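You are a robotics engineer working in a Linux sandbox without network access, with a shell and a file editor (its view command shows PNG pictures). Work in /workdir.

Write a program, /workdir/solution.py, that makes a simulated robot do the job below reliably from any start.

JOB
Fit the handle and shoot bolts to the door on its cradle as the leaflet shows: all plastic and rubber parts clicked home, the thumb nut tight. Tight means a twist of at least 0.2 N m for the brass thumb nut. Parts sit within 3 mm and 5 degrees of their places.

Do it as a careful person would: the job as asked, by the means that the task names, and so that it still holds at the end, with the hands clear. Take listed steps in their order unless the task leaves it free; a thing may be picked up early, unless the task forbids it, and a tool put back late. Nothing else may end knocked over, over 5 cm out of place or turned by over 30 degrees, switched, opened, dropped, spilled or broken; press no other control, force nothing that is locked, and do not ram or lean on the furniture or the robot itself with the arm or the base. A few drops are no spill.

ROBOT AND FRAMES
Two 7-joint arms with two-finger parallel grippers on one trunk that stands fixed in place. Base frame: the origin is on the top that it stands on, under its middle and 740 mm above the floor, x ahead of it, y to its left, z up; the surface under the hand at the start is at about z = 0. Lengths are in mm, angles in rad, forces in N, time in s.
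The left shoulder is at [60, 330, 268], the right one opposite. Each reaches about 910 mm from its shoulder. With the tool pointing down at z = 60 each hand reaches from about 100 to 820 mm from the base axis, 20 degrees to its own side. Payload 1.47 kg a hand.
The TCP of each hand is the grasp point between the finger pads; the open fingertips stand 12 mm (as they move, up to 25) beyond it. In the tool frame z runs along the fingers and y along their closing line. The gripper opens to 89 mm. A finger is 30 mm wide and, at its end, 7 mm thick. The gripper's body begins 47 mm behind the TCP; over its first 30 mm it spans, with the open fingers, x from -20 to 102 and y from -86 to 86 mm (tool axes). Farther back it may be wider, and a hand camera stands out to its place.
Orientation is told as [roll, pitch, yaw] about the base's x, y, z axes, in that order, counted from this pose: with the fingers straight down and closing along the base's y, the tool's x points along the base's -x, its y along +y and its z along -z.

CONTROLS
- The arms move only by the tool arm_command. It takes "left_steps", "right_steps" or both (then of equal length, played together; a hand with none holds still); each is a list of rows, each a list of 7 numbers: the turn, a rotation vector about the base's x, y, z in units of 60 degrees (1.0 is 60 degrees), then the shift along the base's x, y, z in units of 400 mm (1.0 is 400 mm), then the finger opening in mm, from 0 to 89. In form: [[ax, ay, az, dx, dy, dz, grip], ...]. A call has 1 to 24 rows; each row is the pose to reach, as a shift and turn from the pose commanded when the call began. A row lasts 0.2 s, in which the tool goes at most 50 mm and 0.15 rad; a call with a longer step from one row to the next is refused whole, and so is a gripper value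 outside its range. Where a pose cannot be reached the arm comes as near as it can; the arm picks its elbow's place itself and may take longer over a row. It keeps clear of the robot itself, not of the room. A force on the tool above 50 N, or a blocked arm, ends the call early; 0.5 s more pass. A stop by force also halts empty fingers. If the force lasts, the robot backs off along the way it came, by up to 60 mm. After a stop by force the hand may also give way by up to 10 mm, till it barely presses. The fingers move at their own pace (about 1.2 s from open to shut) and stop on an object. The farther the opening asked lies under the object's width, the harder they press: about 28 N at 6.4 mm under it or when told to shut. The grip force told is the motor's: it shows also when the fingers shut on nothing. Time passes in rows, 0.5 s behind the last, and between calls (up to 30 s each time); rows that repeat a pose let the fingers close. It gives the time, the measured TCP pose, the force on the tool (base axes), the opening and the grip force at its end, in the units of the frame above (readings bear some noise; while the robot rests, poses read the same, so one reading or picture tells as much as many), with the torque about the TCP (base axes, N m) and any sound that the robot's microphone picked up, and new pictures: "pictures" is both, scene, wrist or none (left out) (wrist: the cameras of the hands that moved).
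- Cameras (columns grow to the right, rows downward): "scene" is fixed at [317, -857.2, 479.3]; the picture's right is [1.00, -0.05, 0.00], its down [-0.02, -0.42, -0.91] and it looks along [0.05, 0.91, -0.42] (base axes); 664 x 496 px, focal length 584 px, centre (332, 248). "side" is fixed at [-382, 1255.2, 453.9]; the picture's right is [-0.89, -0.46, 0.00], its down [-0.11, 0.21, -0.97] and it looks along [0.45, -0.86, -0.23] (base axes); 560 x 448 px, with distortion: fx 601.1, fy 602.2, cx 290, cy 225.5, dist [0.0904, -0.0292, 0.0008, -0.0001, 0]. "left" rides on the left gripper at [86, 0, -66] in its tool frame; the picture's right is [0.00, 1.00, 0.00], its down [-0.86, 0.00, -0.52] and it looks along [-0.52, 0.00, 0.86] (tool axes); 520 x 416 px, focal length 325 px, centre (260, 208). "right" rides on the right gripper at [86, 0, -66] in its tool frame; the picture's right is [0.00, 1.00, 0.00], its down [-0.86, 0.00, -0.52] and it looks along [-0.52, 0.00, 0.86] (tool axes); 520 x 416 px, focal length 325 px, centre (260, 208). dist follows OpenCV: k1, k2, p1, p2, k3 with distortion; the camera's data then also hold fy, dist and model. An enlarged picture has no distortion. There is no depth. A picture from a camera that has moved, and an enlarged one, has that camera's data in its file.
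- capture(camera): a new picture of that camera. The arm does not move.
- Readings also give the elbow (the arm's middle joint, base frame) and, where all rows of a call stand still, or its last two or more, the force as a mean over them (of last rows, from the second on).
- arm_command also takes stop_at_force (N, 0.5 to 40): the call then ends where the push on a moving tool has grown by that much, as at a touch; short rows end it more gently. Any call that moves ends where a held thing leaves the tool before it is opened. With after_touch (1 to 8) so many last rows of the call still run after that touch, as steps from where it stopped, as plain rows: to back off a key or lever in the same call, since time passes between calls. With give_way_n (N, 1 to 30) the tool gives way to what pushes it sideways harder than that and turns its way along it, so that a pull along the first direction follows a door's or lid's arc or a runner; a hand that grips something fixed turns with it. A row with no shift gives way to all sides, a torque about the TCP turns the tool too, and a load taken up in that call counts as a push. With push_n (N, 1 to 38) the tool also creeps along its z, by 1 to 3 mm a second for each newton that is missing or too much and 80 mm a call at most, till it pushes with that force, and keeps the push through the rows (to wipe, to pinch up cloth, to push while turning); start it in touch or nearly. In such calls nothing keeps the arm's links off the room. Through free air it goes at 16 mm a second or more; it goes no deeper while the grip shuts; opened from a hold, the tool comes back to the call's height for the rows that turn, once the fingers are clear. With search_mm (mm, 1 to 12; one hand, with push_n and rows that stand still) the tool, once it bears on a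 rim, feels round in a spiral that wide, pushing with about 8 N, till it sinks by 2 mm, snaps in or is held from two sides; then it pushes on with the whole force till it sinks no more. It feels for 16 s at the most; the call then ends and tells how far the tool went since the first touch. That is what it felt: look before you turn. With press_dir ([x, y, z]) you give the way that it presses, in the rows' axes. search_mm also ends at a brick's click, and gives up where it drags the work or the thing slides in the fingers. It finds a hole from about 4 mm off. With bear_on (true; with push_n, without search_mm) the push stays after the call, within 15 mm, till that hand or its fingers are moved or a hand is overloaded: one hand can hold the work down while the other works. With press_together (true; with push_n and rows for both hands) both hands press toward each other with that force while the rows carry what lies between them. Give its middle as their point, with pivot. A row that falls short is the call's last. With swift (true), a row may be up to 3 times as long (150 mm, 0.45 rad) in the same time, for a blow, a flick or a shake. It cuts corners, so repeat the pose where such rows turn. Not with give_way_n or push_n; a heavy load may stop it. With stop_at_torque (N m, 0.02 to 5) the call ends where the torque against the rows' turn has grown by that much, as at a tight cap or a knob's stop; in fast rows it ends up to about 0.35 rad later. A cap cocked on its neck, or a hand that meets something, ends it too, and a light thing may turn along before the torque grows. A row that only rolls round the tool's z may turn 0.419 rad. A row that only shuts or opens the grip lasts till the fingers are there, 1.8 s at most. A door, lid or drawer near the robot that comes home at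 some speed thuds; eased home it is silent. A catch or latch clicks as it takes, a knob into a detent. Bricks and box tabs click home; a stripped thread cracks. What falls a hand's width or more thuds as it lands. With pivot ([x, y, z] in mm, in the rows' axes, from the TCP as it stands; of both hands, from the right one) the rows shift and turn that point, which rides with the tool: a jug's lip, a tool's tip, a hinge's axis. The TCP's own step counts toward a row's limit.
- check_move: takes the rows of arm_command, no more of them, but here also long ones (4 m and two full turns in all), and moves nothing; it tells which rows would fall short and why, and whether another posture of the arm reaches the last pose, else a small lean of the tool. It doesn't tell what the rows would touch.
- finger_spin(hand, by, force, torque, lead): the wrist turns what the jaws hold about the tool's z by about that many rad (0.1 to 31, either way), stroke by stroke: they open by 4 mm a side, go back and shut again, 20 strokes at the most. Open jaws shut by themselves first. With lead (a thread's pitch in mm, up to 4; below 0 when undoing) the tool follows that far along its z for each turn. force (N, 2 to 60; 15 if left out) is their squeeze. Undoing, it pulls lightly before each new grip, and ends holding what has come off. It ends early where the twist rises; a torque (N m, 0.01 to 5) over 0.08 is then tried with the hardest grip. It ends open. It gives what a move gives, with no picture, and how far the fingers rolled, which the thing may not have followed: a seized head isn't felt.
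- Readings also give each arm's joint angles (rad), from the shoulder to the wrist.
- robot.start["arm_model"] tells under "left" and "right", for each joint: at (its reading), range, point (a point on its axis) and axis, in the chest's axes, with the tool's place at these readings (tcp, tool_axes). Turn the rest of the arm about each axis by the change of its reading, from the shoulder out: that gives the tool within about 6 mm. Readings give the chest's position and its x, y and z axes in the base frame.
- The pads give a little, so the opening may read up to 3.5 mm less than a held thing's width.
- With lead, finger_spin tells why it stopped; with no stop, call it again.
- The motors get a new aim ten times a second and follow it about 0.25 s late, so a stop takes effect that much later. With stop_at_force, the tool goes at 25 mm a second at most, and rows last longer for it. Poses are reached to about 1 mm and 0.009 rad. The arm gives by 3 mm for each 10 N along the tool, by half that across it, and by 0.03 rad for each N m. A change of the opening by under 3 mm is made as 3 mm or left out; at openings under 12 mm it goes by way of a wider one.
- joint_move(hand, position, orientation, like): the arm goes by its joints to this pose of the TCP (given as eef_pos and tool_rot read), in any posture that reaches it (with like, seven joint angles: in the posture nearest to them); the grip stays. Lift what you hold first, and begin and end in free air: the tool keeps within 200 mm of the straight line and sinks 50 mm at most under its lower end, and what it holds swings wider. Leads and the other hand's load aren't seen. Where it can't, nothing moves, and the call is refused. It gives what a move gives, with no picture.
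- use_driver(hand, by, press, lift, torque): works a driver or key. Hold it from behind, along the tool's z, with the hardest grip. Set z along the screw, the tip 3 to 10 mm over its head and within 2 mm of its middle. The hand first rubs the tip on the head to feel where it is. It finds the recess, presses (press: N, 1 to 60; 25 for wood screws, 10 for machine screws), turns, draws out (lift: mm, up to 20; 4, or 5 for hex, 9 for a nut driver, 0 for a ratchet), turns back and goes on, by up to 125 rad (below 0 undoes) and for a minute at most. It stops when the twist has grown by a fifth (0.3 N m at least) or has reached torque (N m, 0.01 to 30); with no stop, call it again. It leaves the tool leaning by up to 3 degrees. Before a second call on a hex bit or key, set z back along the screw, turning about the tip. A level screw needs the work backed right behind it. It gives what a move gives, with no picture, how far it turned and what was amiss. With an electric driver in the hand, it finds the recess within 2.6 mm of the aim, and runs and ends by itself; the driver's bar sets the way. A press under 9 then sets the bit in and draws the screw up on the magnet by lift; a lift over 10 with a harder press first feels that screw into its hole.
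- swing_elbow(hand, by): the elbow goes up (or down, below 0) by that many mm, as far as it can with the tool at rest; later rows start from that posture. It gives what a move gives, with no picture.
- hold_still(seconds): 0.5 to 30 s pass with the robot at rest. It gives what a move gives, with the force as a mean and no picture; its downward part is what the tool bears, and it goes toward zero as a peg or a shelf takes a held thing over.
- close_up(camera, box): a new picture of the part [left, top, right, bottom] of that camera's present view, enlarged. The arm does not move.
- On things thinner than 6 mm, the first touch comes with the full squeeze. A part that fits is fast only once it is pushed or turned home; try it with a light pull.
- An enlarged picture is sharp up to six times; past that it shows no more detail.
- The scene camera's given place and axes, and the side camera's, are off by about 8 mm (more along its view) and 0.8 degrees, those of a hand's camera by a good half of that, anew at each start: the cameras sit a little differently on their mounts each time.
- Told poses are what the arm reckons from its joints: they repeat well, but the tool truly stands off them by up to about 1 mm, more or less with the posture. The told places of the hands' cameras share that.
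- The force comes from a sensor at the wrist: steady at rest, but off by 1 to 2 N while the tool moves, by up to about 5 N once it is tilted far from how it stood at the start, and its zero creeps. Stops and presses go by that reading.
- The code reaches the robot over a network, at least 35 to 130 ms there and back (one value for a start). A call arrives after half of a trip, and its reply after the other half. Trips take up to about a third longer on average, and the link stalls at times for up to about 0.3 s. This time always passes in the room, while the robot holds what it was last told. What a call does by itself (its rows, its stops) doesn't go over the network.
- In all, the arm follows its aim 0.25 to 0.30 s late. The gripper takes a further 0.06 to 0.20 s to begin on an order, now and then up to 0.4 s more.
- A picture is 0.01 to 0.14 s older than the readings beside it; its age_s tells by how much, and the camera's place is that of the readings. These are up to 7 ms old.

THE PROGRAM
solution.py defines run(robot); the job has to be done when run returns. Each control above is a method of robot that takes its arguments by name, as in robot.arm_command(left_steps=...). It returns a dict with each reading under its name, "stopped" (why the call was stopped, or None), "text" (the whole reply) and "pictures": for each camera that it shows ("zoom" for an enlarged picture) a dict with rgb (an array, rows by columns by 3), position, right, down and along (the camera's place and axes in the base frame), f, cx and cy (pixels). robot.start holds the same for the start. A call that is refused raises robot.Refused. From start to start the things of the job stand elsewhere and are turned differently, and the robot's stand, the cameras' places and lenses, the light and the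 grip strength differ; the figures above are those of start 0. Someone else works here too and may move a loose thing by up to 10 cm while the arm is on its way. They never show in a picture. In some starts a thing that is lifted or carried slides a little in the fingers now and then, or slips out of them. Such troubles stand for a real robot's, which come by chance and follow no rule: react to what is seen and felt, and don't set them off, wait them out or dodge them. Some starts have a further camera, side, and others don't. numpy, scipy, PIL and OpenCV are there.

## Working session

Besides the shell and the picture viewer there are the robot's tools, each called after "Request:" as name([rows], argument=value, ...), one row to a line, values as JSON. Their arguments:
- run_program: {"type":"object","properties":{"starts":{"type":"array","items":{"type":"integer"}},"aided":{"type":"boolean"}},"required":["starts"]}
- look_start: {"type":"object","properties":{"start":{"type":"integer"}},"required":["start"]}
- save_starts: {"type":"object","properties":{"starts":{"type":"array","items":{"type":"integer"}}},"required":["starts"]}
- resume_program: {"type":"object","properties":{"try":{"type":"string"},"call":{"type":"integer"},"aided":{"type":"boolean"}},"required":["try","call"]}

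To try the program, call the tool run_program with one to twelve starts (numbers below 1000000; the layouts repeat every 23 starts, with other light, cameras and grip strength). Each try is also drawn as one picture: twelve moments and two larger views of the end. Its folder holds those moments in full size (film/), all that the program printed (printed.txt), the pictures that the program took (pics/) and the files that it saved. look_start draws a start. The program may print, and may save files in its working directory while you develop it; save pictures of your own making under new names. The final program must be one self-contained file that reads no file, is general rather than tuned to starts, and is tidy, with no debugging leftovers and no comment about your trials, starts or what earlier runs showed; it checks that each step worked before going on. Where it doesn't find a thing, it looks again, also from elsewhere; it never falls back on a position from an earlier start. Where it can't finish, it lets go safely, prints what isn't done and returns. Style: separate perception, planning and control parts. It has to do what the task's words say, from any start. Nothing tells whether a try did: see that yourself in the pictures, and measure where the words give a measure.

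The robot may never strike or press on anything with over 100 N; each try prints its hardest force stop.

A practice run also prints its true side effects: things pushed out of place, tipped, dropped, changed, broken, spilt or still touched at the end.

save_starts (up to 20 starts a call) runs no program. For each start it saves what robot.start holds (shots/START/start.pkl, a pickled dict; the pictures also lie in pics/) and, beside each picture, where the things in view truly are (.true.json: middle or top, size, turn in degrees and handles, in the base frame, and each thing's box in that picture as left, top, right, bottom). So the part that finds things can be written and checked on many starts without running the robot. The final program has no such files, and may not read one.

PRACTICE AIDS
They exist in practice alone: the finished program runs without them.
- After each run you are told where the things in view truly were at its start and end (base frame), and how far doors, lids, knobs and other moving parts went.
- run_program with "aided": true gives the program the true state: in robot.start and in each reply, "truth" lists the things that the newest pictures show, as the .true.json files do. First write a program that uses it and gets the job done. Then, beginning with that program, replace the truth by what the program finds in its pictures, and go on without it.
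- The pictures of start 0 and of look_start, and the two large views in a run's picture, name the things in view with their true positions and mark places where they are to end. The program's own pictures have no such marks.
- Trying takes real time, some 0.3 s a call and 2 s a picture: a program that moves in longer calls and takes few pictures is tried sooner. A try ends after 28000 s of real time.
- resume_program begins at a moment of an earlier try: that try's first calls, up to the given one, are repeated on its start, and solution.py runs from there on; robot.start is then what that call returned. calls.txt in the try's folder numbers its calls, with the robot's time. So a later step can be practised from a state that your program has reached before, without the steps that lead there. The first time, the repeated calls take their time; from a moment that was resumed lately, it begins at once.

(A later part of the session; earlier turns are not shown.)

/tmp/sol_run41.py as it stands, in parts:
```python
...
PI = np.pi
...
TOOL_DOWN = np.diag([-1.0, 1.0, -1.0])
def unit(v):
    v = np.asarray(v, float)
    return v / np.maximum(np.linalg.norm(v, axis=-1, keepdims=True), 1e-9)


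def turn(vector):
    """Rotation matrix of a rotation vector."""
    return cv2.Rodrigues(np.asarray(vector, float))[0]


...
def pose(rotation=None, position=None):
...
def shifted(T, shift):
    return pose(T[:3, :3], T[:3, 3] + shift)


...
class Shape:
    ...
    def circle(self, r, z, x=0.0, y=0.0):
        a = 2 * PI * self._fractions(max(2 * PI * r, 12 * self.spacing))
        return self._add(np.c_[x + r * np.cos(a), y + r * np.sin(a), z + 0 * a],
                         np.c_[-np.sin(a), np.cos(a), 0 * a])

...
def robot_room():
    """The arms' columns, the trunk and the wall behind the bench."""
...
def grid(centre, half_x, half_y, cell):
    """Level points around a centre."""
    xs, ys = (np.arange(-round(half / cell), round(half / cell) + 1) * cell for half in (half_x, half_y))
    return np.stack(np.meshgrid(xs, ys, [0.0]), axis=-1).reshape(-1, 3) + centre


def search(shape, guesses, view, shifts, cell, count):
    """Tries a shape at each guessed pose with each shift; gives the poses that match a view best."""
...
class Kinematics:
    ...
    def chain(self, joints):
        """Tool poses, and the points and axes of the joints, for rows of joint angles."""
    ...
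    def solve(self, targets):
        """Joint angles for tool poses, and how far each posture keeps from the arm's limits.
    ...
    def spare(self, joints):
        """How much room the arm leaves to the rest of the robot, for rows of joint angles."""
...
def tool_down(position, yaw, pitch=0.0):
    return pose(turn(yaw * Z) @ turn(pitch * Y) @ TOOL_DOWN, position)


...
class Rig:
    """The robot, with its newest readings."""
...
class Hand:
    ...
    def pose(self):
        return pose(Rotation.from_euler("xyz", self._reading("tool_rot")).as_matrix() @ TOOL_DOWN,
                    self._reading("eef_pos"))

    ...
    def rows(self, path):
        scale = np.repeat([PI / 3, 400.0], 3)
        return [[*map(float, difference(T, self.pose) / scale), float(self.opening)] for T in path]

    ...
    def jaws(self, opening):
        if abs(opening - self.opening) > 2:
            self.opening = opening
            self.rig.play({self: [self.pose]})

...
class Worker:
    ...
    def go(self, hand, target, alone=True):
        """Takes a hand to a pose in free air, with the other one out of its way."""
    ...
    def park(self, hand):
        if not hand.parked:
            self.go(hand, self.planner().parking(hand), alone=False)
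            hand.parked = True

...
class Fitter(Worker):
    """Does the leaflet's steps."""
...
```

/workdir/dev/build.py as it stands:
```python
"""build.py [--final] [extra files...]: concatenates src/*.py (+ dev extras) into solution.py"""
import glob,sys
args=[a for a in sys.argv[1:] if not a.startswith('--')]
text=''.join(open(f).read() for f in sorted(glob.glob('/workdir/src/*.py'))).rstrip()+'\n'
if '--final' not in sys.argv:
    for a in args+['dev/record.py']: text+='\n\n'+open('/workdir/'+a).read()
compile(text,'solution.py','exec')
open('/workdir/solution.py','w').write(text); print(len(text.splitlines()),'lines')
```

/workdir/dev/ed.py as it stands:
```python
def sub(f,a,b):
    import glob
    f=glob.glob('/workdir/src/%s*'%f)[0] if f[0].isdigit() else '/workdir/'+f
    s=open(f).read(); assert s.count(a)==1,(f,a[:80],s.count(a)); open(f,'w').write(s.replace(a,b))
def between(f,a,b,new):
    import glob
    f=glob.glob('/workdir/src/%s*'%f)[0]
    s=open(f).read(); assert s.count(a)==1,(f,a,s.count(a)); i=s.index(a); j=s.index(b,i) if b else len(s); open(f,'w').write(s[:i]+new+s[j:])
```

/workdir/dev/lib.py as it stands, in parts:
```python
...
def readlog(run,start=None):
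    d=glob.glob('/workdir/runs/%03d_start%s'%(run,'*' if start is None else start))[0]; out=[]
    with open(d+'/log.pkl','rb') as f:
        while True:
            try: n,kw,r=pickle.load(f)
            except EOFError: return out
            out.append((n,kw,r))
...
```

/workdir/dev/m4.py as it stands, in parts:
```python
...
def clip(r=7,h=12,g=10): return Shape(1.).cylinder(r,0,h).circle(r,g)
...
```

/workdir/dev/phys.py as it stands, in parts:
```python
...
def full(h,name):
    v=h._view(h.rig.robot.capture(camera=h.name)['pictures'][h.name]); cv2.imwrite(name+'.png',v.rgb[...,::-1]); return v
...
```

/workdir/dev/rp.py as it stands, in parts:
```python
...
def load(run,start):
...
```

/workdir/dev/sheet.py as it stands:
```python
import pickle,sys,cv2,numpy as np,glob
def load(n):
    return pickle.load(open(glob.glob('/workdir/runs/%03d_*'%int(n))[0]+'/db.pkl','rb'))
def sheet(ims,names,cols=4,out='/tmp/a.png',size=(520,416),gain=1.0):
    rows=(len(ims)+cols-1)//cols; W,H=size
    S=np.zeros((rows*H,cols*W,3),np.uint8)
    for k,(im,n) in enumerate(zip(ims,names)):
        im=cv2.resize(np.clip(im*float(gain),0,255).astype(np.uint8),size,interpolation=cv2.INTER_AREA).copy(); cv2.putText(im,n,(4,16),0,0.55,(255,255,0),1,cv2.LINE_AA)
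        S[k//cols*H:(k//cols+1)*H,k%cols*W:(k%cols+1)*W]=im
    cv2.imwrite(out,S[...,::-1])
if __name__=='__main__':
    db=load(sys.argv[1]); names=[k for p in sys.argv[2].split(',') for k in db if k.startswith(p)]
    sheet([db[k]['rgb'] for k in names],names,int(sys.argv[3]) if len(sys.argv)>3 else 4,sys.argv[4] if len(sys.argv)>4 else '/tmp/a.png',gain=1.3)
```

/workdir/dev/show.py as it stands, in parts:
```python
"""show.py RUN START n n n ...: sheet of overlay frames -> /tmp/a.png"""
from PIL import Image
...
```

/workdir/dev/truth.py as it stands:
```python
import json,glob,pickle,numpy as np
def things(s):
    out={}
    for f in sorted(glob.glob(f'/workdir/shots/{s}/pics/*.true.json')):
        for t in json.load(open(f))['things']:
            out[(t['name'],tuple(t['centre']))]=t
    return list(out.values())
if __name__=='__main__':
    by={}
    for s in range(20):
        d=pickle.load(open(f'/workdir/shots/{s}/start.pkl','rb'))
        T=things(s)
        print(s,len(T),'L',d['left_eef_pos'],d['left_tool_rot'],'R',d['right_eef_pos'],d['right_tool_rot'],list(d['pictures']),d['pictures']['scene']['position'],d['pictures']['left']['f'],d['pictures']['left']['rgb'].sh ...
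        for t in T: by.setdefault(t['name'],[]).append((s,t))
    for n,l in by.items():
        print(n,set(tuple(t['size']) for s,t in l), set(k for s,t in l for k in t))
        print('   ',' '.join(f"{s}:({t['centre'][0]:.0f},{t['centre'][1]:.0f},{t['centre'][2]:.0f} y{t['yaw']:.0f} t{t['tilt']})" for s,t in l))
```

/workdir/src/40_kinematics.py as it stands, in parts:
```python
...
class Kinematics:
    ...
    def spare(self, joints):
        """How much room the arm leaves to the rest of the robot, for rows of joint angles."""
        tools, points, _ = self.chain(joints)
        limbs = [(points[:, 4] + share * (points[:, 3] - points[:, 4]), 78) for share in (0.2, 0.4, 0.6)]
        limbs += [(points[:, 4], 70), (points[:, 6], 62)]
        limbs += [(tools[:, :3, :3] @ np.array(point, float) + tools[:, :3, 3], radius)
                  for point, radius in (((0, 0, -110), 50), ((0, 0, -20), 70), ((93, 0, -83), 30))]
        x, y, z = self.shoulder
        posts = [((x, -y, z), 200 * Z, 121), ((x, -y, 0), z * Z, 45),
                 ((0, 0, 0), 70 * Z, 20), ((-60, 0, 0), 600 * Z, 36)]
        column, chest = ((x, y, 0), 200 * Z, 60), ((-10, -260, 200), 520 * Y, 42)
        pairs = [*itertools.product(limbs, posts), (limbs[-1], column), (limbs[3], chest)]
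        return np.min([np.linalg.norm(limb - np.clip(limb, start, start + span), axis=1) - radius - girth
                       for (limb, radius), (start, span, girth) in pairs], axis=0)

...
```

```bash
cd /workdir && cat > dev/exp_body.py <<'EOF'
VERBOSE=False
def run(robot):
    import pickle
    f=Fitter(robot); rng=np.random.default_rng(1); out=[]
    left,right=f.hands
    f.rig.hands[1].jaws(0); left.jaws(0)
    f.bench.foreign=robot_room()
    f.park(right); 
    for hand,other,own in ((left,right,True),(right,left,False)):
      for base_yaw in (0,PI/2,PI,-PI/2):
        c=left.kinematics.shoulder*(1,1,0)
        f.go(hand,tool_down((380,330 if own else 100,260),base_yaw))
        for k in range(230 if own else 120):
            yaw=base_yaw+rng.uniform(-PI/4,PI/4); a=rng.uniform(0,2*PI); lean=rng.uniform(0,1.05)
            R=turn(lean*np.array([np.cos(a),np.sin(a),0]))@turn(yaw*Z)@TOOL_DOWN
            z=rng.choice([28,28,40,85,85,130]); b=0 if own else rng.uniform(-1.7,-0.4); d=np.array([np.cos(b),np.sin(b),0])
            A=pose(R,c+330*d+z*Z); B=pose(R,c+60*d+z*Z)
            try: r=robot.check_move(**{hand.name+'_steps':hand.rows([A,B])})
            except robot.Refused as e: r={'text':'REFUSED %s'%e}
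            out.append((hand.name,A,B,r['text']))
            if k<3: print({a:b for a,b in r.items() if a!='pictures'})
    pickle.dump(out,open('body.pkl','wb'))
EOF
python dev/build.py dev/exp_body.py
```

```text
2764 lines
```

Request:
run_program(starts=[6], aided=true)

```text
start 6: the program ran to its end; ended at 192 s after 1418 calls; force stops 0; side effects: none; picture: runs/042_start6/film.png
truly, at the start (base frame, mm): door handle middle [486.0, 272.0, 43.0], turned 116.0 degrees; loft door panel middle [449.0, 23.0, 13.0], turned -89.0 degrees; bolt crank middle [124.0, 235.0, 8.0], turned 40.0 degrees; shoot bolt middle [315.0, 317.0, 19.0], turned -4.0 degrees; shoot bolt middle [311.0, 272.0, 19.0], turned -4.0 degrees; spindle washer middle [393.0, -234.0, 23.0], turned -91.0 degrees; spindle bush middle [176.0, 51.0, 7.0], turned -125.0 degrees; push-on clip middle [237.0, 50.0, 18.0], turned -94.0 degrees; door buffer middle [491.0, -195.0, 8.0], turned -67.0 degrees; push-on clip middle [582.0, -336.0, 6.0], turned 1.0 degrees; door buffer middle [117.0, -173.0, 8.0], turned 110.0 degrees; bolt guide middle [364.0, -456.0, 7.0], turned 118.0 degrees; bolt guide middle [514.0, -341.0, 7.0], turned 56.0 degrees; bolt guide middle [175.0, -91.0, 10.0], turned 163.0 degrees; bolt guide middle [224.0, -452.0, 7.0], turned -160.0 degrees; brass thumb nut middle [279.0, -233.0, 21.0], turned 134.0 degrees
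truly, at the end (base frame, mm): door handle middle [486.0, 272.0, 43.0], turned 116.0 degrees; loft door panel middle [449.0, 23.0, 13.0], turned -89.0 degrees; bolt crank middle [124.0, 235.0, 8.0], turned 40.0 degrees; shoot bolt middle [315.0, 317.0, 19.0], turned -4.0 degrees; shoot bolt middle [311.0, 272.0, 19.0], turned -4.0 degrees; spindle washer middle [393.0, -234.0, 23.0], turned -91.0 degrees; spindle bush middle [176.0, 51.0, 7.0], turned -125.0 degrees; push-on clip middle [237.0, 50.0, 18.0], turned -94.0 degrees; door buffer middle [491.0, -195.0, 8.0], turned -67.0 degrees; push-on clip middle [582.0, -336.0, 6.0], turned 1.0 degrees; door buffer middle [117.0, -173.0, 8.0], turned 110.0 degrees; bolt guide middle [364.0, -456.0, 7.0], turned 118.0 degrees; bolt guide middle [514.0, -341.0, 7.0], turned 56.0 degrees; bolt guide middle [175.0, -91.0, 10.0], turned 163.0 degrees; bolt guide middle [224.0, -452.0, 7.0], turned -160.0 degrees; brass thumb nut middle [279.0, -233.0, 21.0], turned 134.0 degrees

END calls 1418 sim 179.4 real 591 cpu 3
```

```bash
cd /workdir; head -c 2500 runs/042_start6/out.txt; python - <<'EOF'
import pickle,re,collections
o=pickle.load(open('/workdir/runs/042_start6/body.pkl','rb'))
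c=collections.Counter((n,re.sub(r'[-\d.]+','N',t)[:260]) for n,A,B,t in o)
for k,v in c.most_common(25): print(v,k)
EOF
```

```text
{'stopped': None, 'text': "left hand would fall short: row 2 (row 2: the arm would meet the robot's body; short by 125.0 mm and 0.0 rad; no clear posture reaches the last pose from here)", 'left hand would fall short': "row 2 (row 2: the arm would meet the robot's body; short by 125.0 mm and 0.0 rad; no clear posture reaches the last pose from here)", 'truth': [{'name': 'door handle', 'centre': [486.0, 272.0, 43.0], 'size': [97.0, 34.0, 86.0], 'yaw': 116.0, 'tilt': 0, 'foot_top_z': [0.0, 86.0]}, {'name': 'loft door panel', 'centre': [449.0, 23.0, 13.0], 'size': [360.0, 138.0, 26.0], 'yaw': -89.0, 'tilt': 0, 'foot_top_z': [0.0, 26.0]}, {'name': 'bolt crank', 'centre': [124.0, 235.0, 8.0], 'size': [26.0, 54.0, 16.0], 'yaw': 40.0, 'tilt': 0, 'foot_top_z': [0.0, 17.0]}, {'name': 'shoot bolt', 'centre': [315.0, 317.0, 19.0], 'size': [203.0, 12.0, 4.0], 'yaw': -4.0, 'tilt': 0, 'foot_top_z': [17.0, 21.0]}, {'name': 'shoot bolt', 'centre': [311.0, 272.0, 19.0], 'size': [203.0, 12.0, 4.0], 'yaw': -4.0, 'tilt': 0, 'foot_top_z': [17.0, 21.0]}, {'name': 'spindle washer', 'centre': [393.0, -234.0, 23.0], 'size': [22.0, 22.0, 3.0], 'yaw': -91.0, 'tilt': 0, 'foot_top_z': [21.0, 24.0]}, {'name': 'spindle bush', 'centre': [176.0, 51.0, 7.0], 'size': [26.0, 26.0, 13.0], 'yaw': -125.0, 'tilt': 0, 'foot_top_z': [0.0, 13.0]}, {'name': 'push-on clip', 'centre': [237.0, 50.0, 18.0], 'size': [14.0, 14.0, 12.0], 'yaw': -94.0, 'tilt': 0, 'foot_top_z': [12.0, 24.0]}, {'name': 'door buffer', 'centre': [491.0, -195.0, 8.0], 'size': [16.0, 16.0, 24.0], 'yaw': -67.0, 'tilt': 90, 'foot_top_z': [0.0, 16.0]}, {'name': 'push-on clip', 'centre': [582.0, -336.0, 6.0], 'size':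 [14.0, 14.0, 12.0], 'yaw': 1.0, 'tilt': 0, 'foot_top_z': [0.0, 12.0]}, {'name': 'door buffer', 'centre': [117.0, -173.0, 8.0], 'size': [16.0, 16.0, 24.0], 'yaw': 110.0, 'tilt': 90, 'foot_top_z': [0.0, 16.0]}, {'name': 'bolt guide', 'centre': [364.0, -456.0, 7.0], 'size': [14.0, 38.0, 20.0], 'yaw': 118.0, 'tilt': 90, 'foot_top_z': [0.0, 14.0]}, {'name': 'bolt guide', 'centre': [514.0, -341.0, 7.0], 'size': [14.0, 38.0, 20.0], 'yaw': 56.0, 'tilt': 90, 'foot_top_z': [0.0, 14.0]}, {'name': 'bolt guide', 'centre': [175.0, -91.0, 10.0], 'size': [14.0, 38.0, 20.0], 'yaw': 163.0, 'tilt': 180, 'foot_top_z': [0.0, 20.0]}, {'name': 'bolt guide', 'centre': [224.0, -452.0, 7.0], 'size': [14.0, 38.0, 20.0], 'yaw': -160.0, 'tilt': 90, 'foot_top_z': [0.0, 14.0]}, {'name': 'brass thumb nut', 'centre': [279.0, -233.0, 21.0], 'size': [25.0613 ('left', "left hand would fall short: row N (row N: the arm would meet the robot's body; short by N mm and N rad; no clear posture reaches the last pose from here)")
212 ('right', 'right hand would fall short: row N (row N: the arm would meet the other arm; short by N mm and N rad; no clear posture reaches the last pose from here)')
173 ('right', "right hand would fall short: row N (row N: the arm would meet the robot's body; short by N mm and N rad; no clear posture reaches the last pose from here)")
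165 ('left', 'left hand would fall short: row N (row N: joint N at its end (N is at the shoulder); short by N mm and N rad; no clear posture reaches the last pose from here)')
129 ('left', 'left hand would fall short: row N (row N: joint N, N at its end (N is at the shoulder); short by N mm and N rad; no clear posture reaches the last pose from here)')
71 ('right', "right hand would fall short: row N, N (row N: the arm would meet the robot's body; short by N mm and N rad; no clear posture reaches the last pose from here)")
9 ('right', 'right hand would fall short: row N, N (row N: the arm is stretched; short by N mm and N rad; no clear posture reaches the last pose from here)')
8 ('right', 'right hand would fall short: row N (row N: the arm is stretched; short by N mm and N rad; no clear posture reaches the last pose from here)')
6 ('left', 'left hand would fall short: row N, N (row N: joint N, N at its end (N is at the shoulder); short by N mm and N rad; no clear posture reaches the last pose from here)')
5 ('right', 'right hand would fall short: row N, N (row N: the arm would meet the other arm; short by N mm and N rad; no clear posture reaches the last pose from here)')
3 ('left', "left hand would fall short: row N, N (row N: the arm would meet the robot's body; short by N mm and N rad; no clear posture reaches the last pose from here)")
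2 ('left', 'left hand would fall short: row N (row N: joint N, N, N at its end (N is at the shoulder); short by N mm and N rad; no clear posture reaches the last pose from here)')
1 ('left', 'left hand would fall short: row N, N (row N: joint N at its end (N is at the shoulder); short by N mm and N rad; no clear posture reaches the last pose from here)')
1 ('left', 'left hand would fall short: row N (row N: joint N, N, N, N at its end (N is at the shoulder); short by N mm and N rad; no clear posture reaches the last pose from here)')
1 ('right', 'right hand would fall short: row N, N (row N: joint N, N at its end (N is at the shoulder); short by N mm and N rad; no clear posture reaches the last pose from here)')
1 ('right', 'right hand would fall short: row N (row N: joint N at its end (N is at the shoulder); short by N mm and N rad; no clear posture reaches the last pose from here)')
```

```bash
cd /workdir && python dev/build.py dev/trace.py >/dev/null; cat > dev/body.py <<'EOF'
import sys; sys.path.insert(0,'/workdir/dev')
from lib import *
import re
o=pickle.load(open('/workdir/runs/042_start6/body.pkl','rb'))
class R: start=readlog(42,6)[0][2]
rig=Rig(R); L,Rr=rig.hands
S=[]
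for n,A,B,t in o:
    m=re.search(r'short: row 2 \(row 2: (.*?); short by ([\d.]+) mm and ([\d.]+)',t)
    if not m: continue
    d=unit((A-B)[:3,3]); P=shifted(B,float(m.group(2))*d)
    S.append((n,'body' if 'body' in m.group(1) else 'other' if 'other' in m.group(1) else 'joint',P,d,float(m.group(2)),A))
pickle.dump(S,open('/workdir/dev/cases/body.pkl','wb'))
if __name__=='__main__':
  print(sorted({s[4] for s in S})[:40])
  for hand in (L,Rr):
    for why in('body','other','joint'):
        s=[x for x in S if x[0]==hand.name and x[1]==why]
        if not s: continue
        # my own boundary along the same line
        diffs=[]
        for n,w,P,d,sh,A in s:
            Ts=np.array([shifted(P,k*d) for k in np.arange(-100,151,5)])
            q,room=hand.kinematics.solve(Ts); sp=hand.kinematics.spare(q)
            ok=(room>0.04)&(sp>0); i=len(ok)
            while i>0 and ok[i-1]: i-=1
            diffs.append(-100+5*i)
        diffs=np.array(diffs)
        print(hand.name,why,len(s),'my boundary minus true: pct',np.percentile(diffs,[0,5,25,50,75,95,100]),'frac inside',(diffs<-3).mean().round(2))
EOF
python dev/body.py
```

```text
[24.0, 25.0, 27.0, 28.0, 30.0, 31.0, 32.0, 34.0, 35.0, 37.0, 38.0, 39.0, 40.0, 41.0, 42.0, 44.0, 45.0, 46.0, 47.0, 48.0, 49.0, 51.0, 52.0, 53.0, 54.0, 55.0, 56.0, 58.0, 59.0, 60.0, 61.0, 62.0, 63.0, 64.0, 65.0, 66.0, 67.0, 68.0, 69.0, 70.0]
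left body 613 my boundary minus true: pct [-100. -100.  -45.    5.   35.  155.  155.] frac inside 0.43
left joint 297 my boundary minus true: pct [-100.  -16.   30.   40.   50.  155.  155.] frac inside 0.05
right body 173 my boundary minus true: pct [-85. -19.   5.  20. 100. 155. 155.] frac inside 0.14
right other 212 my boundary minus true: pct [-25. -10.   5.  20.  50. 155. 155.] frac inside 0.16
right joint 9 my boundary minus true: pct [10. 10. 15. 15. 20. 55. 65.] frac inside 0.0
```

```bash
cd /workdir && cat > dev/body2.py <<'EOF'
from body import *
from scipy.optimize import least_squares
s=[x for x in S if x[0]=='left' and x[1]=='body']
P=np.array([x[2] for x in s]); c=L.kinematics.shoulder
J=np.array([x[2] for x in S if x[0]=='left' and x[1]=='joint'])
def dist(P,p,top):
    w=P[:,:3,:3]@p+P[:,:3,3]
    return np.linalg.norm(w-np.clip(w,(c[0],c[1],0),(c[0],c[1],top)),axis=1)
def model(P,v):
    return np.array([dist(P,v[1+4*i:4+4*i],v[0])-v[4+4*i] for i in range((len(v)-1)//4)])
for init in ([(0,0,-20,120),(0,0,-110,110),(93,0,-83,90),(0,0,-247,120)],
             [(0,0,0,90),(0,40,-40,90),(0,-40,-40,90),(0,0,-110,110),(93,0,-83,90),(0,0,-180,110),(0,0,-247,120)]):
    v=np.r_[200,np.ravel(init)].astype(float)
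    f=lambda v: np.r_[model(P,v).min(axis=0),np.minimum(model(J,v).min(axis=0),0)]
    r=least_squares(f,v,loss='soft_l1',f_scale=2); v=r.x
    e=model(P,v).min(axis=0); print(v[0].round(),v[1:].reshape(-1,4).round().tolist(),np.bincount(model(P,v).argmin(axis=0)),np.percentile(e,[0,5,25,50,75,95,100]).round(1))
EOF
cd dev && python body2.py
```

```text
182.0 [[3.0, -0.0, 3.0, 104.0], [5.0, 0.0, -65.0, 124.0], [95.0, -1.0, -82.0, 88.0], [6.0, -7.0, -179.0, 164.0]] [200  86  89 238] [-55.3 -19.6  -4.4   0.3   6.2  29.  101.8]
192.0 [[3.0, 0.0, 8.0, 101.0], [-7.0, 50.0, -35.0, 83.0], [2.0, -48.0, -32.0, 82.0], [-24.0, -2.0, -86.0, 104.0], [94.0, -2.0, -84.0, 89.0], [-32.0, 137.0, -159.0, 32.0], [7.0, -6.0, -183.0, 161.0]] [167  57  48  32  96   6 207] [-54.7 -18.1  -4.2   0.2   5.7  29.2 103.3]
```

```bash
cd /workdir && cat > dev/body3.py <<'EOF'
from body import *
import matplotlib; matplotlib.use('Agg'); import matplotlib.pyplot as plt
s=[x for x in S if x[0]=='left' and x[1]=='body']
P=np.array([x[2] for x in s]); c=L.kinematics.shoulder
J=np.array([x[2] for x in S if x[0]=='left' and x[1]=='joint'])
fig,ax=plt.subplots(2,3,figsize=(18,11))
for a,p in zip(ax.ravel(),[(0,0,0),(0,0,-80),(93,0,-83),(0,0,-160),(0,0,-247)]):
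    for Q,m in((P,'o'),(J,'x')):
        w=Q[:,:3,:3]@np.array(p,float)+Q[:,:3,3]
        sc=a.scatter(w[:,0],w[:,1],c=w[:,2],s=12,marker=m,cmap='jet',vmin=0,vmax=380)
    a.plot(60,330,'k+'); a.set_title(str(p)); a.set_aspect('equal'); a.grid()
plt.colorbar(sc); plt.tight_layout(); plt.savefig('/tmp/a.png',dpi=70)
EOF
cd dev && python body3.py 2>&1 | tail -3
```

```text
    import matplotlib; matplotlib.use('Agg'); import matplotlib.pyplot as plt
    ^^^^^^^^^^^^^^^^^
ModuleNotFoundError: No module named 'matplotlib'
```

```bash
cd /workdir && cat > dev/body3.py <<'EOF'
from body import *
s=[x for x in S if x[0]=='left' and x[1]=='body']
P=np.array([x[2] for x in s]); c=L.kinematics.shoulder
J=np.array([x[2] for x in S if x[0]=='left' and x[1]=='joint'])
im=np.full((1000,1500,3),255,np.uint8)
for k,p in enumerate([(0,0,0),(0,0,-80),(93,0,-83),(0,0,-160),(0,0,-247)]):
    ox,oy=500*(k%3)+100,500*(k//3)+250
    for r in (50,100,150,200,250): cv2.circle(im,(ox,oy),r,(200,200,200),1)
    for Q,m in((P,0),(J,1)):
        w=Q[:,:3,:3]@np.array(p,float)+Q[:,:3,3]
        for x,y,z in w:
            col=cv2.applyColorMap(np.uint8([[np.clip(z/380*255,0,255)]]),cv2.COLORMAP_JET)[0,0].tolist()
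            pt=(int(ox+x-60),int(oy-(y-330)))
            if m: cv2.drawMarker(im,pt,col,cv2.MARKER_TILTED_CROSS,5)
            else: cv2.circle(im,pt,2,col,-1)
    cv2.putText(im,str(p),(ox-90,oy-230),0,0.6,(0,0,0))
cv2.imwrite('/tmp/a.png',im)
EOF
cd dev && python body3.py 2>&1 | tail -3
```

```text
(no output)
```

View /tmp/a.png

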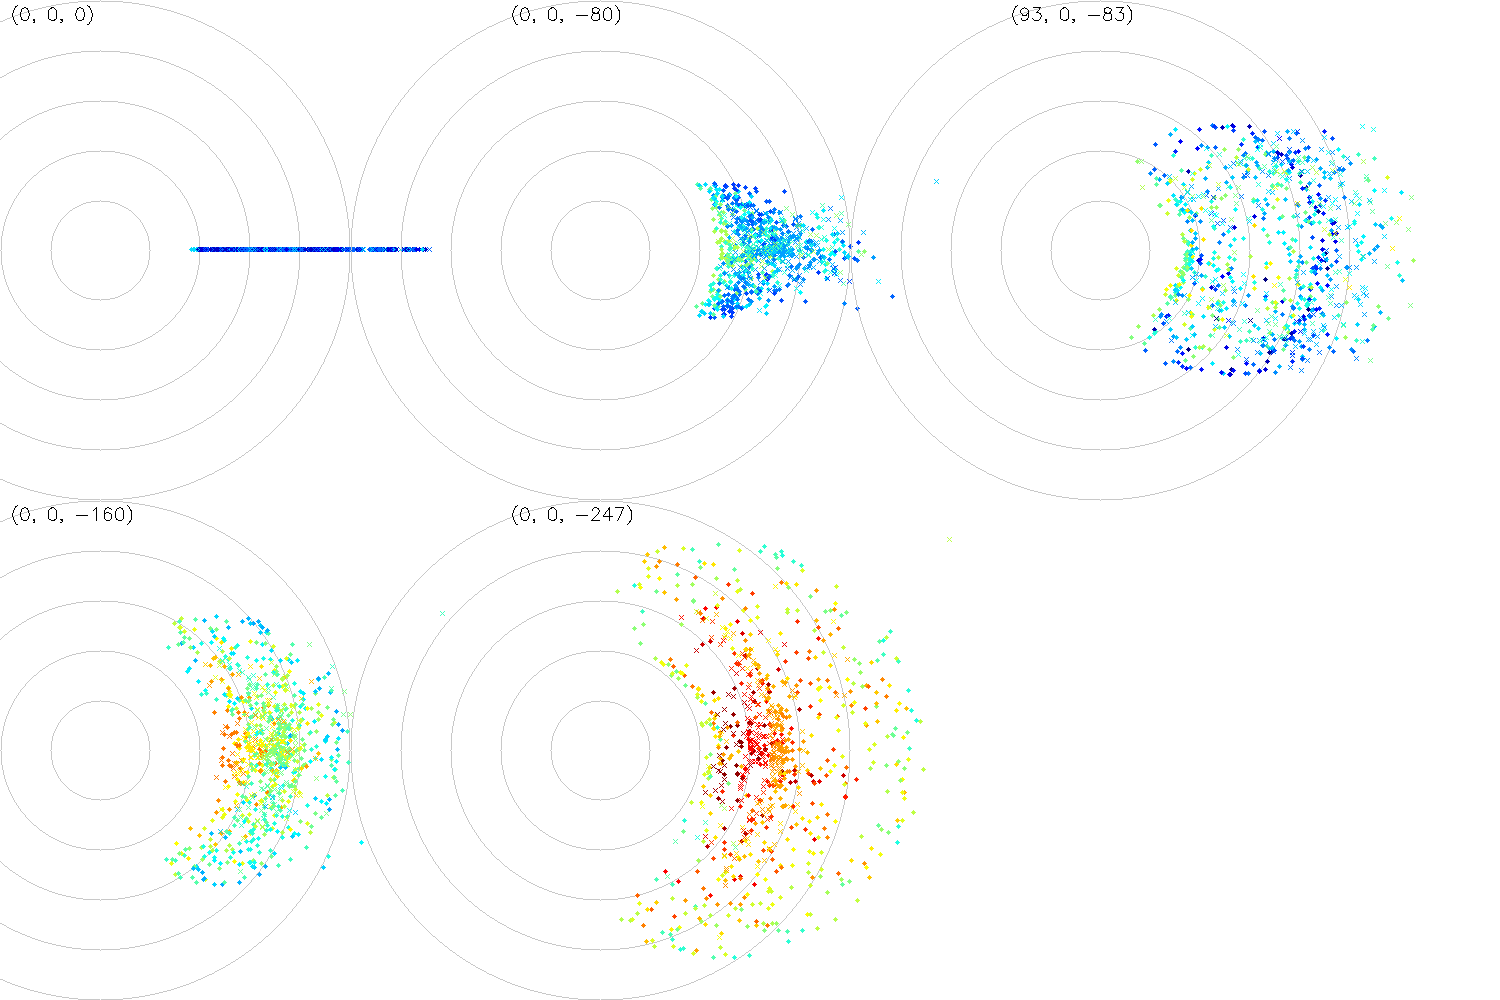

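```bash
cd /workdir && cat > dev/body2.py <<'EOF'
from body import *
from scipy.optimize import least_squares
s=[x for x in S if x[0]=='left' and x[1]=='body']
P=np.array([x[2] for x in s]); c=L.kinematics.shoulder
q,room=L.kinematics.solve(P); keep=(room>0.0)&(L.kinematics.spare(q)>-8); ALL=P; P=P[keep]; print(len(P))
J=np.array([x[2] for x in S if x[0]=='left'])
def dist(P,p,top):
    w=P[:,:3,:3]@np.array(p,float)+P[:,:3,3]
    return np.linalg.norm(w-np.clip(w,(c[0],c[1],0),(c[0],c[1],top)),axis=1)
def model(P,v):
    return np.array([dist(P,v[1+4*i:4+4*i],v[0])-v[4+4*i] for i in range((len(v)-1)//4)])
for init in ([(0,0,0,100),(0,0,-70,120),(93,0,-83,90)],[(0,0,0,100),(0,0,-70,120),(93,0,-83,90),(0,0,-180,120)],
             [(0,0,0,90),(0,40,-40,90),(0,-40,-40,90),(0,0,-110,110),(93,0,-83,90),(0,0,-180,110)]):
    v=np.r_[200,np.ravel(init)].astype(float)
    f=lambda v: np.r_[model(P,v).min(axis=0),np.minimum(model(J,v).min(axis=0),0)]
    r=least_squares(f,v,loss='soft_l1',f_scale=2); v=r.x
    e=model(P,v).min(axis=0); print(v[0].round(),v[1:].reshape(-1,4).round().tolist(),np.bincount(model(P,v).argmin(axis=0)),np.percentile(e,[0,5,25,50,75,90,95,100]).round(1))
big=np.flatnonzero(e>10)
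q,room=L.kinematics.solve(P); pts=L.kinematics.chain(q)[1]
for i in big[:30]: print(e[i].round(),P[i,:3,3].round(),P[i,:3,2].round(2),q[i].round(2),(pts[i,4]-c).round())
def T(p,r): return pose(Rotation.from_euler('xyz',r).as_matrix()@TOOL_DOWN,p)
F=np.array([T((142.3,258.5,96.8),(0.277,-0.682,1.394)),T((163.5,323.9,34.7),(0.7,-0.44,2.879))]); print(model(F,v).round())
EOF
cd dev && python body2.py
```

```text
340
172.0 [[3.0, 1.0, -4.0, 106.0], [10.0, -5.0, -144.0, 148.0], [90.0, -1.0, -80.0, 90.0]] [226  65  49] [-13.4  -5.3  -1.    3.3   8.2  15.1  20.3 120.6]
194.0 [[2.0, -0.0, 7.0, 99.0], [7.0, -1.0, -56.0, 122.0], [88.0, -2.0, -86.0, 93.0], [5.0, -4.0, -226.0, 120.0]] [173  96  58  13] [ -9.8  -5.   -1.1   2.8   8.   13.7  17.9 141. ]
197.0 [[1.0, -0.0, 10.0, 97.0], [-2.0, 28.0, -36.0, 97.0], [-1.0, -41.0, -44.0, 87.0], [-13.0, 1.0, -88.0, 111.0], [88.0, -2.0, -86.0, 92.0], [5.0, -4.0, -232.0, 117.0]] [165  45  37  22  60  11] [-10.2  -4.7  -1.    2.9   8.3  10.6  12.9 140.6]
19.0 [341. 330.  85.] [ 0.69  0.18 -0.7 ] [-0.03 -0.56  0.    3.11 -2.42  0.25 -0.37] [144.   5.  36.]
20.0 [341. 330.  85.] [ 0.69  0.26 -0.68] [ 0.04 -0.59  0.    3.15 -2.16  0.36 -1.76] [133.  -6.  28.]
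14.0 [269. 330.  28.] [ 0.3  -0.73 -0.61] [-0.77  0.    0.    2.96  1.08  0.99  1.6 ] [138. 133. -30.]
12.0 [282. 330.  28.] [ 0.51  0.63 -0.58] [ 0.79 -0.03  0.    3.05 -1.37  0.97 -1.41] [ 115. -115.  -35.]
26.0 [217. 330.  28.] [ 0.34  0.77 -0.54] [ 1.06  0.03  0.    3.01 -0.88  1.06 -0.33] [  84. -150.  -43.]
11.0 [173. 330.  28.] [-0.33  0.4  -0.86] [ 0.41 -0.36  0.    3.09 -0.3   0.93 -1.63] [140. -61.   9.]
11.0 [192. 330.  28.] [-0.04 -0.65 -0.76] [-0.73 -0.25  0.    3.08  0.6   0.95 -2.48] [118. 106.  -5.]
12.0 [200. 330.  28.] [ 0.16  0.69 -0.7 ] [ 0.89 -0.22  0.    3.1  -0.75  0.97 -0.05] [  95. -116.  -14.]
11.0 [195. 330.  40.] [ 0.03  0.67 -0.74] [ 0.8  -0.32  0.    3.09 -0.61  1.02 -0.32] [ 107. -111.    4.]
11.0 [183. 330.  40.] [-0.17  0.7  -0.69] [ 0.74 -0.16  0.    2.98 -0.48  1.08 -0.94] [ 138. -127.   -3.]
64.0 [330. 330.  85.] [ 0.59 -0.49 -0.65] [-0.45 -0.52  0.    3.15  1.51  0.77  3.03] [123.  59.  21.]
13.0 [196. 330.  85.] [ 0.02  0.62 -0.78] [ 0.81 -0.68  0.    3.11 -0.49  1.26 -0.32] [  95. -101.   51.]
12.0 [214. 330. 130.] [ 0.23 -0.7  -0.68] [-1.04 -0.79  0.    3.08  0.59  1.49  3.03] [ 69. 119.  75.]
12.0 [186. 330.  28.] [-0.18  0.56 -0.81] [ 0.59 -0.3   0.    3.08 -0.48  0.93 -0.97] [132. -88.   3.]
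11.0 [186. 330.  40.] [-0.09  0.58 -0.81] [ 0.68 -0.42  0.    3.12 -0.49  1.   -1.1 ] [113. -91.  13.]
11.0 [171. 330.  85.] [-0.47  0.1  -0.88] [ 0.11 -0.62  0.    3.02 -0.06  1.24  0.04] [161. -17.  70.]
10.0 [171. 330.  85.] [-0.5  -0.23 -0.83] [-0.23 -0.51  0.    2.97  0.12  1.26 -0.75] [174.  40.  64.]
14.0 [178. 330.  28.] [-0.13 -0.52 -0.84] [-0.61 -0.43  0.    3.15  0.46  0.92 -0.93] [111.  77.   6.]
10.0 [173. 330.  40.] [-0.71  0.33 -0.62] [ 0.27  0.08  0.    2.75 -0.15  1.2   0.75] [244. -66. -16.]
11.0 [186. 330.  28.] [ 0.14 -0.81 -0.57] [-1.04  0.02  0.    2.99  0.65  1.07 -1.14] [ 92. 156. -37.]
13.0 [187. 330.  28.] [ 0.04  0.71 -0.7 ] [ 0.87 -0.19  0.    3.07 -0.63  0.99  2.07] [ 104. -122.  -14.]
50.0 [266. 330.  28.] [ 0.45 -0.6  -0.66] [-0.74 -0.17  0.    3.11  1.31  0.89 -1.65] [108.  98. -22.]
27.0 [300. 330.  40.] [ 0.49 -0.21 -0.85] [ 0.09 -0.41  0.    3.12  2.16  0.19 -1.6 ] [144. -14.  11.]
10.0 [173. 330.  85.] [-0.68  0.42 -0.6 ] [ 0.35 -0.07  0.    2.75 -0.17  1.39  1.13] [239. -87.  25.]
10.0 [172. 330.  85.] [-0.62 -0.26 -0.74] [-0.23 -0.29  0.    2.86  0.12  1.31 -0.82] [212.  49.  50.]
11.0 [187. 330.  28.] [-0.16  0.52 -0.84] [ 0.56 -0.36  0.    3.11 -0.47  0.91  2.12] [125. -78.   6.]
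141.0 [384. 330.  28.] [ 0.39  0.58 -0.72] [ 0.35  0.06  0.    2.79 -1.5   0.75 -2.35] [229. -84. -15.]
10.0 [169. 330.  28.] [-0.28  0.73 -0.62] [ 0.74  0.03  0.    2.9  -0.41  1.09  1.93] [ 154. -140.  -28.]
87.0 [297. 330.  28.] [ 0.39  0.64 -0.66] [ 0.63 -0.06  0.    2.99 -1.31  0.89 -2.79] [ 148. -107.  -22.]
12.0 [182. 330.  28.] [-0.27  0.36 -0.89] [ 0.37 -0.45  0.    3.13 -0.32  0.88  1.77] [131. -51.  13.]
[[  8.   4.]
 [ 15.  25.]
 [ 77.  45.]
 [ 42.  30.]
 [121. 131.]
 [149. 133.]]
```

```bash
cd /workdir/dev && (time python sim.py 100 0 1 2 3 4 5 6 7 8 9 > /tmp/sim_a0.txt) 2>&1 | grep real & cd /workdir/dev && python sim.py 100 10 11 12 13 14 15 16 17 18 19 > /tmp/sim_a1.txt; wait; cat /tmp/sim_a0.txt /tmp/sim_a1.txt | cut -c1-220; head -30 /workdir/dev/lib.py
```

```text
Still running in the background as job /tmp/bash_jobs.1000/af1d7f763c7c (pid 18082).
```

```bash
ps aux --sort=-%cpu | head -5 | cut -c1-200; cat /tmp/sim_a0.txt /tmp/sim_a1.txt | cut -c1-220; head -30 /workdir/dev/lib.py
```

```text
USER       PID %CPU %MEM    VSZ   RSS TTY      STAT START   TIME COMMAND
root         1  0.2  0.3  69060 15708 ?        S<Ll Jan01   5:48 /process_api --firecracker-init --addr 0.0.0.0:2024 --max-ws-buffer-size 32768 --block-local-connections --log-vsock-port 5002 --contro
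root     17685  0.2  0.0      0     0 ?        I    02:42   0:08 [kdamond.0]
root        43  0.0  0.0      0     0 ?        SN   Jan01   0:14 [khugepaged]
START 0
  NO PLAN bolt guide [ 382. -269.    7.] 90.0 shove ('right', array([ 347., -273.,   31.]), 24, array([130.,   0.,   0.]), '') 7.3s
START 1
  NO PLAN bolt guide [ 339. -395.    7.] 90.0 shove ('right', array([ 310., -396.,   34.]), 24, array([90.,  0.,  0.]), '') 4.9s
START 2
START 3
START 4
START 5
START 6
  NO PLAN crank [124. 235.   8.] 0.0 shove ('left', array([128., 272.,  31.]), 42, array([ -0., -40.,   0.]), '') 12.9s
   crank [124, 195, 8] c9.2 r25° w46/62 r6.6>r25° w46/55 r19.1 goal tip[0.0, -12.1, 12.1] NOWAY
START 7
START 8
START 9
  NO PLAN bolt guide [ 151. -235.    7.] 90.0 shove ('right', array([ 151., -265.,   26.]), 40, array([ 0., 20.,  0.]), '') 6.2s
   bolt guide [151, -215, 7] c17.5 l35° w38/54 r1.8>l35° w38/47 r2.8  tip[-0.0, -2.5, 16.9] NOWAY NOWAY | [448, -64, 7] c6.9 r65° w38/54 r2.0>r25° w38/47 r2.9 goal tip[-0.0, 8.2, 0.4]
START 10
  NO PLAN bolt guide [ 246. -587.   10.] 180.0 shove ('right', array([ 282., -595.,   36.]), 13, array([-90.,   0.,   0.]), '') 4.1s
START 11
START 12
  NO PLAN buffer [121. -20.   8.] 90.0 shove ('left', array([132., -47.,  30.]), 24, array([-5., 19.,  0.]), '') 10.4s
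START 13
  NO PLAN clip [ 156. -236.    7.] 90.0 shove ('right', array([ 154., -252.,   28.]), 42, array([ 0., 60.,  0.]), '') 11.0s
START 14
START 15
START 16
START 17
  NO PLAN clip [ 293. -101.    6.] 0.0 shove ('left', array([318., -97.,  34.]), 32, array([-130.,    0.,    0.]), '') 11.8s
START 18
START 19
import glob,pickle,sys,json
for _f in sorted(glob.glob('/workdir/src/*.py')): exec(compile(open(_f).read(),_f,'exec'))
sys.path.insert(0,'/workdir/dev')
from sheet import load,sheet
np.set_printoptions(precision=2,suppress=True,linewidth=170)
def draw(view,items,scale=1,others=None):
    im=cv2.resize(np.clip(view.rgb,0,255).astype(np.uint8),None,fx=scale,fy=scale,interpolation=cv2.INTER_CUBIC).copy()
    for shape,T in items:
        P,t=edges_in_sight(shape,T,view,others)
        for u in view.project(P): cv2.circle(im,tuple(int(v) for v in ((u+.5)*scale-.5)*16),10,(0,255,0),-1,cv2.LINE_AA,4)
    return im
def tri(obs):
    A=np.zeros((3,3));b=np.zeros(3)
    for v,u in obs:
        d=v.rays(np.array(u,float))[0];M=np.eye(3)-np.outer(d,d);A+=M;b+=M@v.eye
    return np.linalg.solve(A,b)
def measure(build,dims,free,T,groups,slack,reaches=(2,1,.6,.4,.3),corr=None,others=None,perview=0,verbose=True):
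    """fit dims+pose (+ per-hand camera corrections)"""
    dims=dict(dims); T0=T; hands=list(corr) if corr else []
    nv=len(groups); n=6+len(free)+6*len(hands)+(3*nv if perview else 0); off=np.zeros((nv,3))
    for reach in np.repeat(reaches,3):
        S=build(**dims); S2=[build(**{**dims,k:dims[k]+1e-4}) for k in free]
        J=[];r=[];w=[];fl=[]
        for iv,v in enumerate(groups):
            if corr and v.hand in corr: v.pose=v.told@corr[v.hand]
            Tv=shifted(T,off[iv])
            eye=apply(inverse(Tv),v.eye); P,t=S.edges(eye)
            Pw=apply(Tv,P); tw=t@T[:3,:3].T
            ok=~S.solids.hide(P,eye,-.12)&v.covers(Pw)&~v.blockers.hide(Pw,v.eye,1)&(np.abs((tw*unit(Pw-v.eye)).sum(1))<.96)
            if others is not None: ok&=~others.hide(Pw,v.eye,-.2)
```

```bash
cd /workdir/dev && cat > e51.py <<'EOF'
from ed import *
sub('40','''        column, chest = ((x, y, 0), 200 * Z, 60), ((-10, -260, 200), 520 * Y, 42)
        pairs = [*itertools.product(limbs, posts), (limbs[-1], column), (limbs[3], chest)]
''','''        column, chest = ((x, y, 0), 195 * Z, 60), ((-10, -260, 200), 520 * Y, 42)
        gripper = [(tools[:, :3, 3] + depth * tools[:, :3, 2], radius) for depth, radius in ((5, 49), (-56, 69))]
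        pairs = [*itertools.product(limbs, posts), *itertools.product([*gripper, limbs[4], limbs[-1]], [column]),
                 (limbs[3], chest)]
''')
sub('40','((93, 0, -83), 30))]','((90, 0, -85), 35))]')
EOF
PYTHONPATH=. python e51.py && python body.py | tail -5; cat > /tmp/near.py <<'EOF'
import sys; sys.path.insert(0,'/workdir/dev')
from truth import things
import numpy as np
for s in range(20):
    for t in things(s):
        x,y,z=t['centre']; r=np.hypot(x-60,abs(y)-330); r0=np.hypot(x,y)
        if r<160 or r0<150: print(s,t['name'],t['centre'],round(r),round(r0))
EOF
python /tmp/near.py
```

```text
left body 613 my boundary minus true: pct [-100.   -5.    5.   15.   35.  155.  155.] frac inside 0.06
left joint 297 my boundary minus true: pct [-100.   -3.   30.   40.   50.  155.  155.] frac inside 0.05
right body 173 my boundary minus true: pct [-85. -19.   5.  20. 100. 155. 155.] frac inside 0.13
right other 212 my boundary minus true: pct [-25. -10.   5.  20.  50. 155. 155.] frac inside 0.16
right joint 9 my boundary minus true: pct [10. 10. 15. 15. 20. 55. 65.] frac inside 0.0
0 door buffer [116.0, 16.0, 8.0] 319 117
0 bolt guide [81.0, -98.0, 7.0] 233 127
1 bolt guide [168.0, -372.0, 7.0] 116 408
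2 bolt crank [129.0, 45.0, 8.0] 293 137
2 push-on clip [172.0, -275.0, 6.0] 125 324
2 bolt guide [101.0, -63.0, 7.0] 270 119
3 push-on clip [175.0, -301.0, 6.0] 119 348
3 bolt guide [112.0, -7.0, 7.0] 327 112
4 bolt crank [132.0, -224.0, 8.0] 128 260
5 bolt crank [68.0, -101.0, 8.0] 229 122
5 bolt guide [120.0, -468.0, 7.0] 150 483
6 bolt crank [124.0, 235.0, 8.0] 115 266
7 push-on clip [195.0, -297.0, 6.0] 139 355
7 bolt guide [100.0, -213.0, 7.0] 124 235
8 door buffer [123.0, -454.0, 8.0] 139 470
9 bolt crank [109.0, 185.0, 8.0] 153 215
9 bolt guide [151.0, -235.0, 7.0] 132 279
10 bolt crank [86.0, -60.0, 8.0] 271 105
11 bolt guide [96.0, -459.0, 7.0] 134 469
12 door buffer [121.0, -20.0, 8.0] 316 123
12 bolt guide [114.0, 64.0, 7.0] 271 131
12 bolt guide [121.0, -223.0, 7.0] 123 254
13 push-on clip [156.0, -236.0, 7.0] 134 283
14 push-on clip [204.0, -323.0, 20.0] 144 382
14 door buffer [59.0, -57.0, 8.0] 273 82
14 bolt guide [120.0, -58.0, 7.0] 279 133
15 bolt guide [104.0, 67.0, 7.0] 267 124
15 bolt guide [85.0, -2.0, 7.0] 329 85
15 bolt guide [114.0, -225.0, 7.0] 118 252
17 bolt guide [32.0, -126.0, 7.0] 206 130
17 bolt guide [121.0, -215.0, 7.0] 130 247
18 bolt guide [125.0, -460.0, 7.0] 145 477
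19 bolt guide [90.0, 87.0, 7.0] 245 125
19 bolt guide [46.0, -92.0, 7.0] 238 103
```

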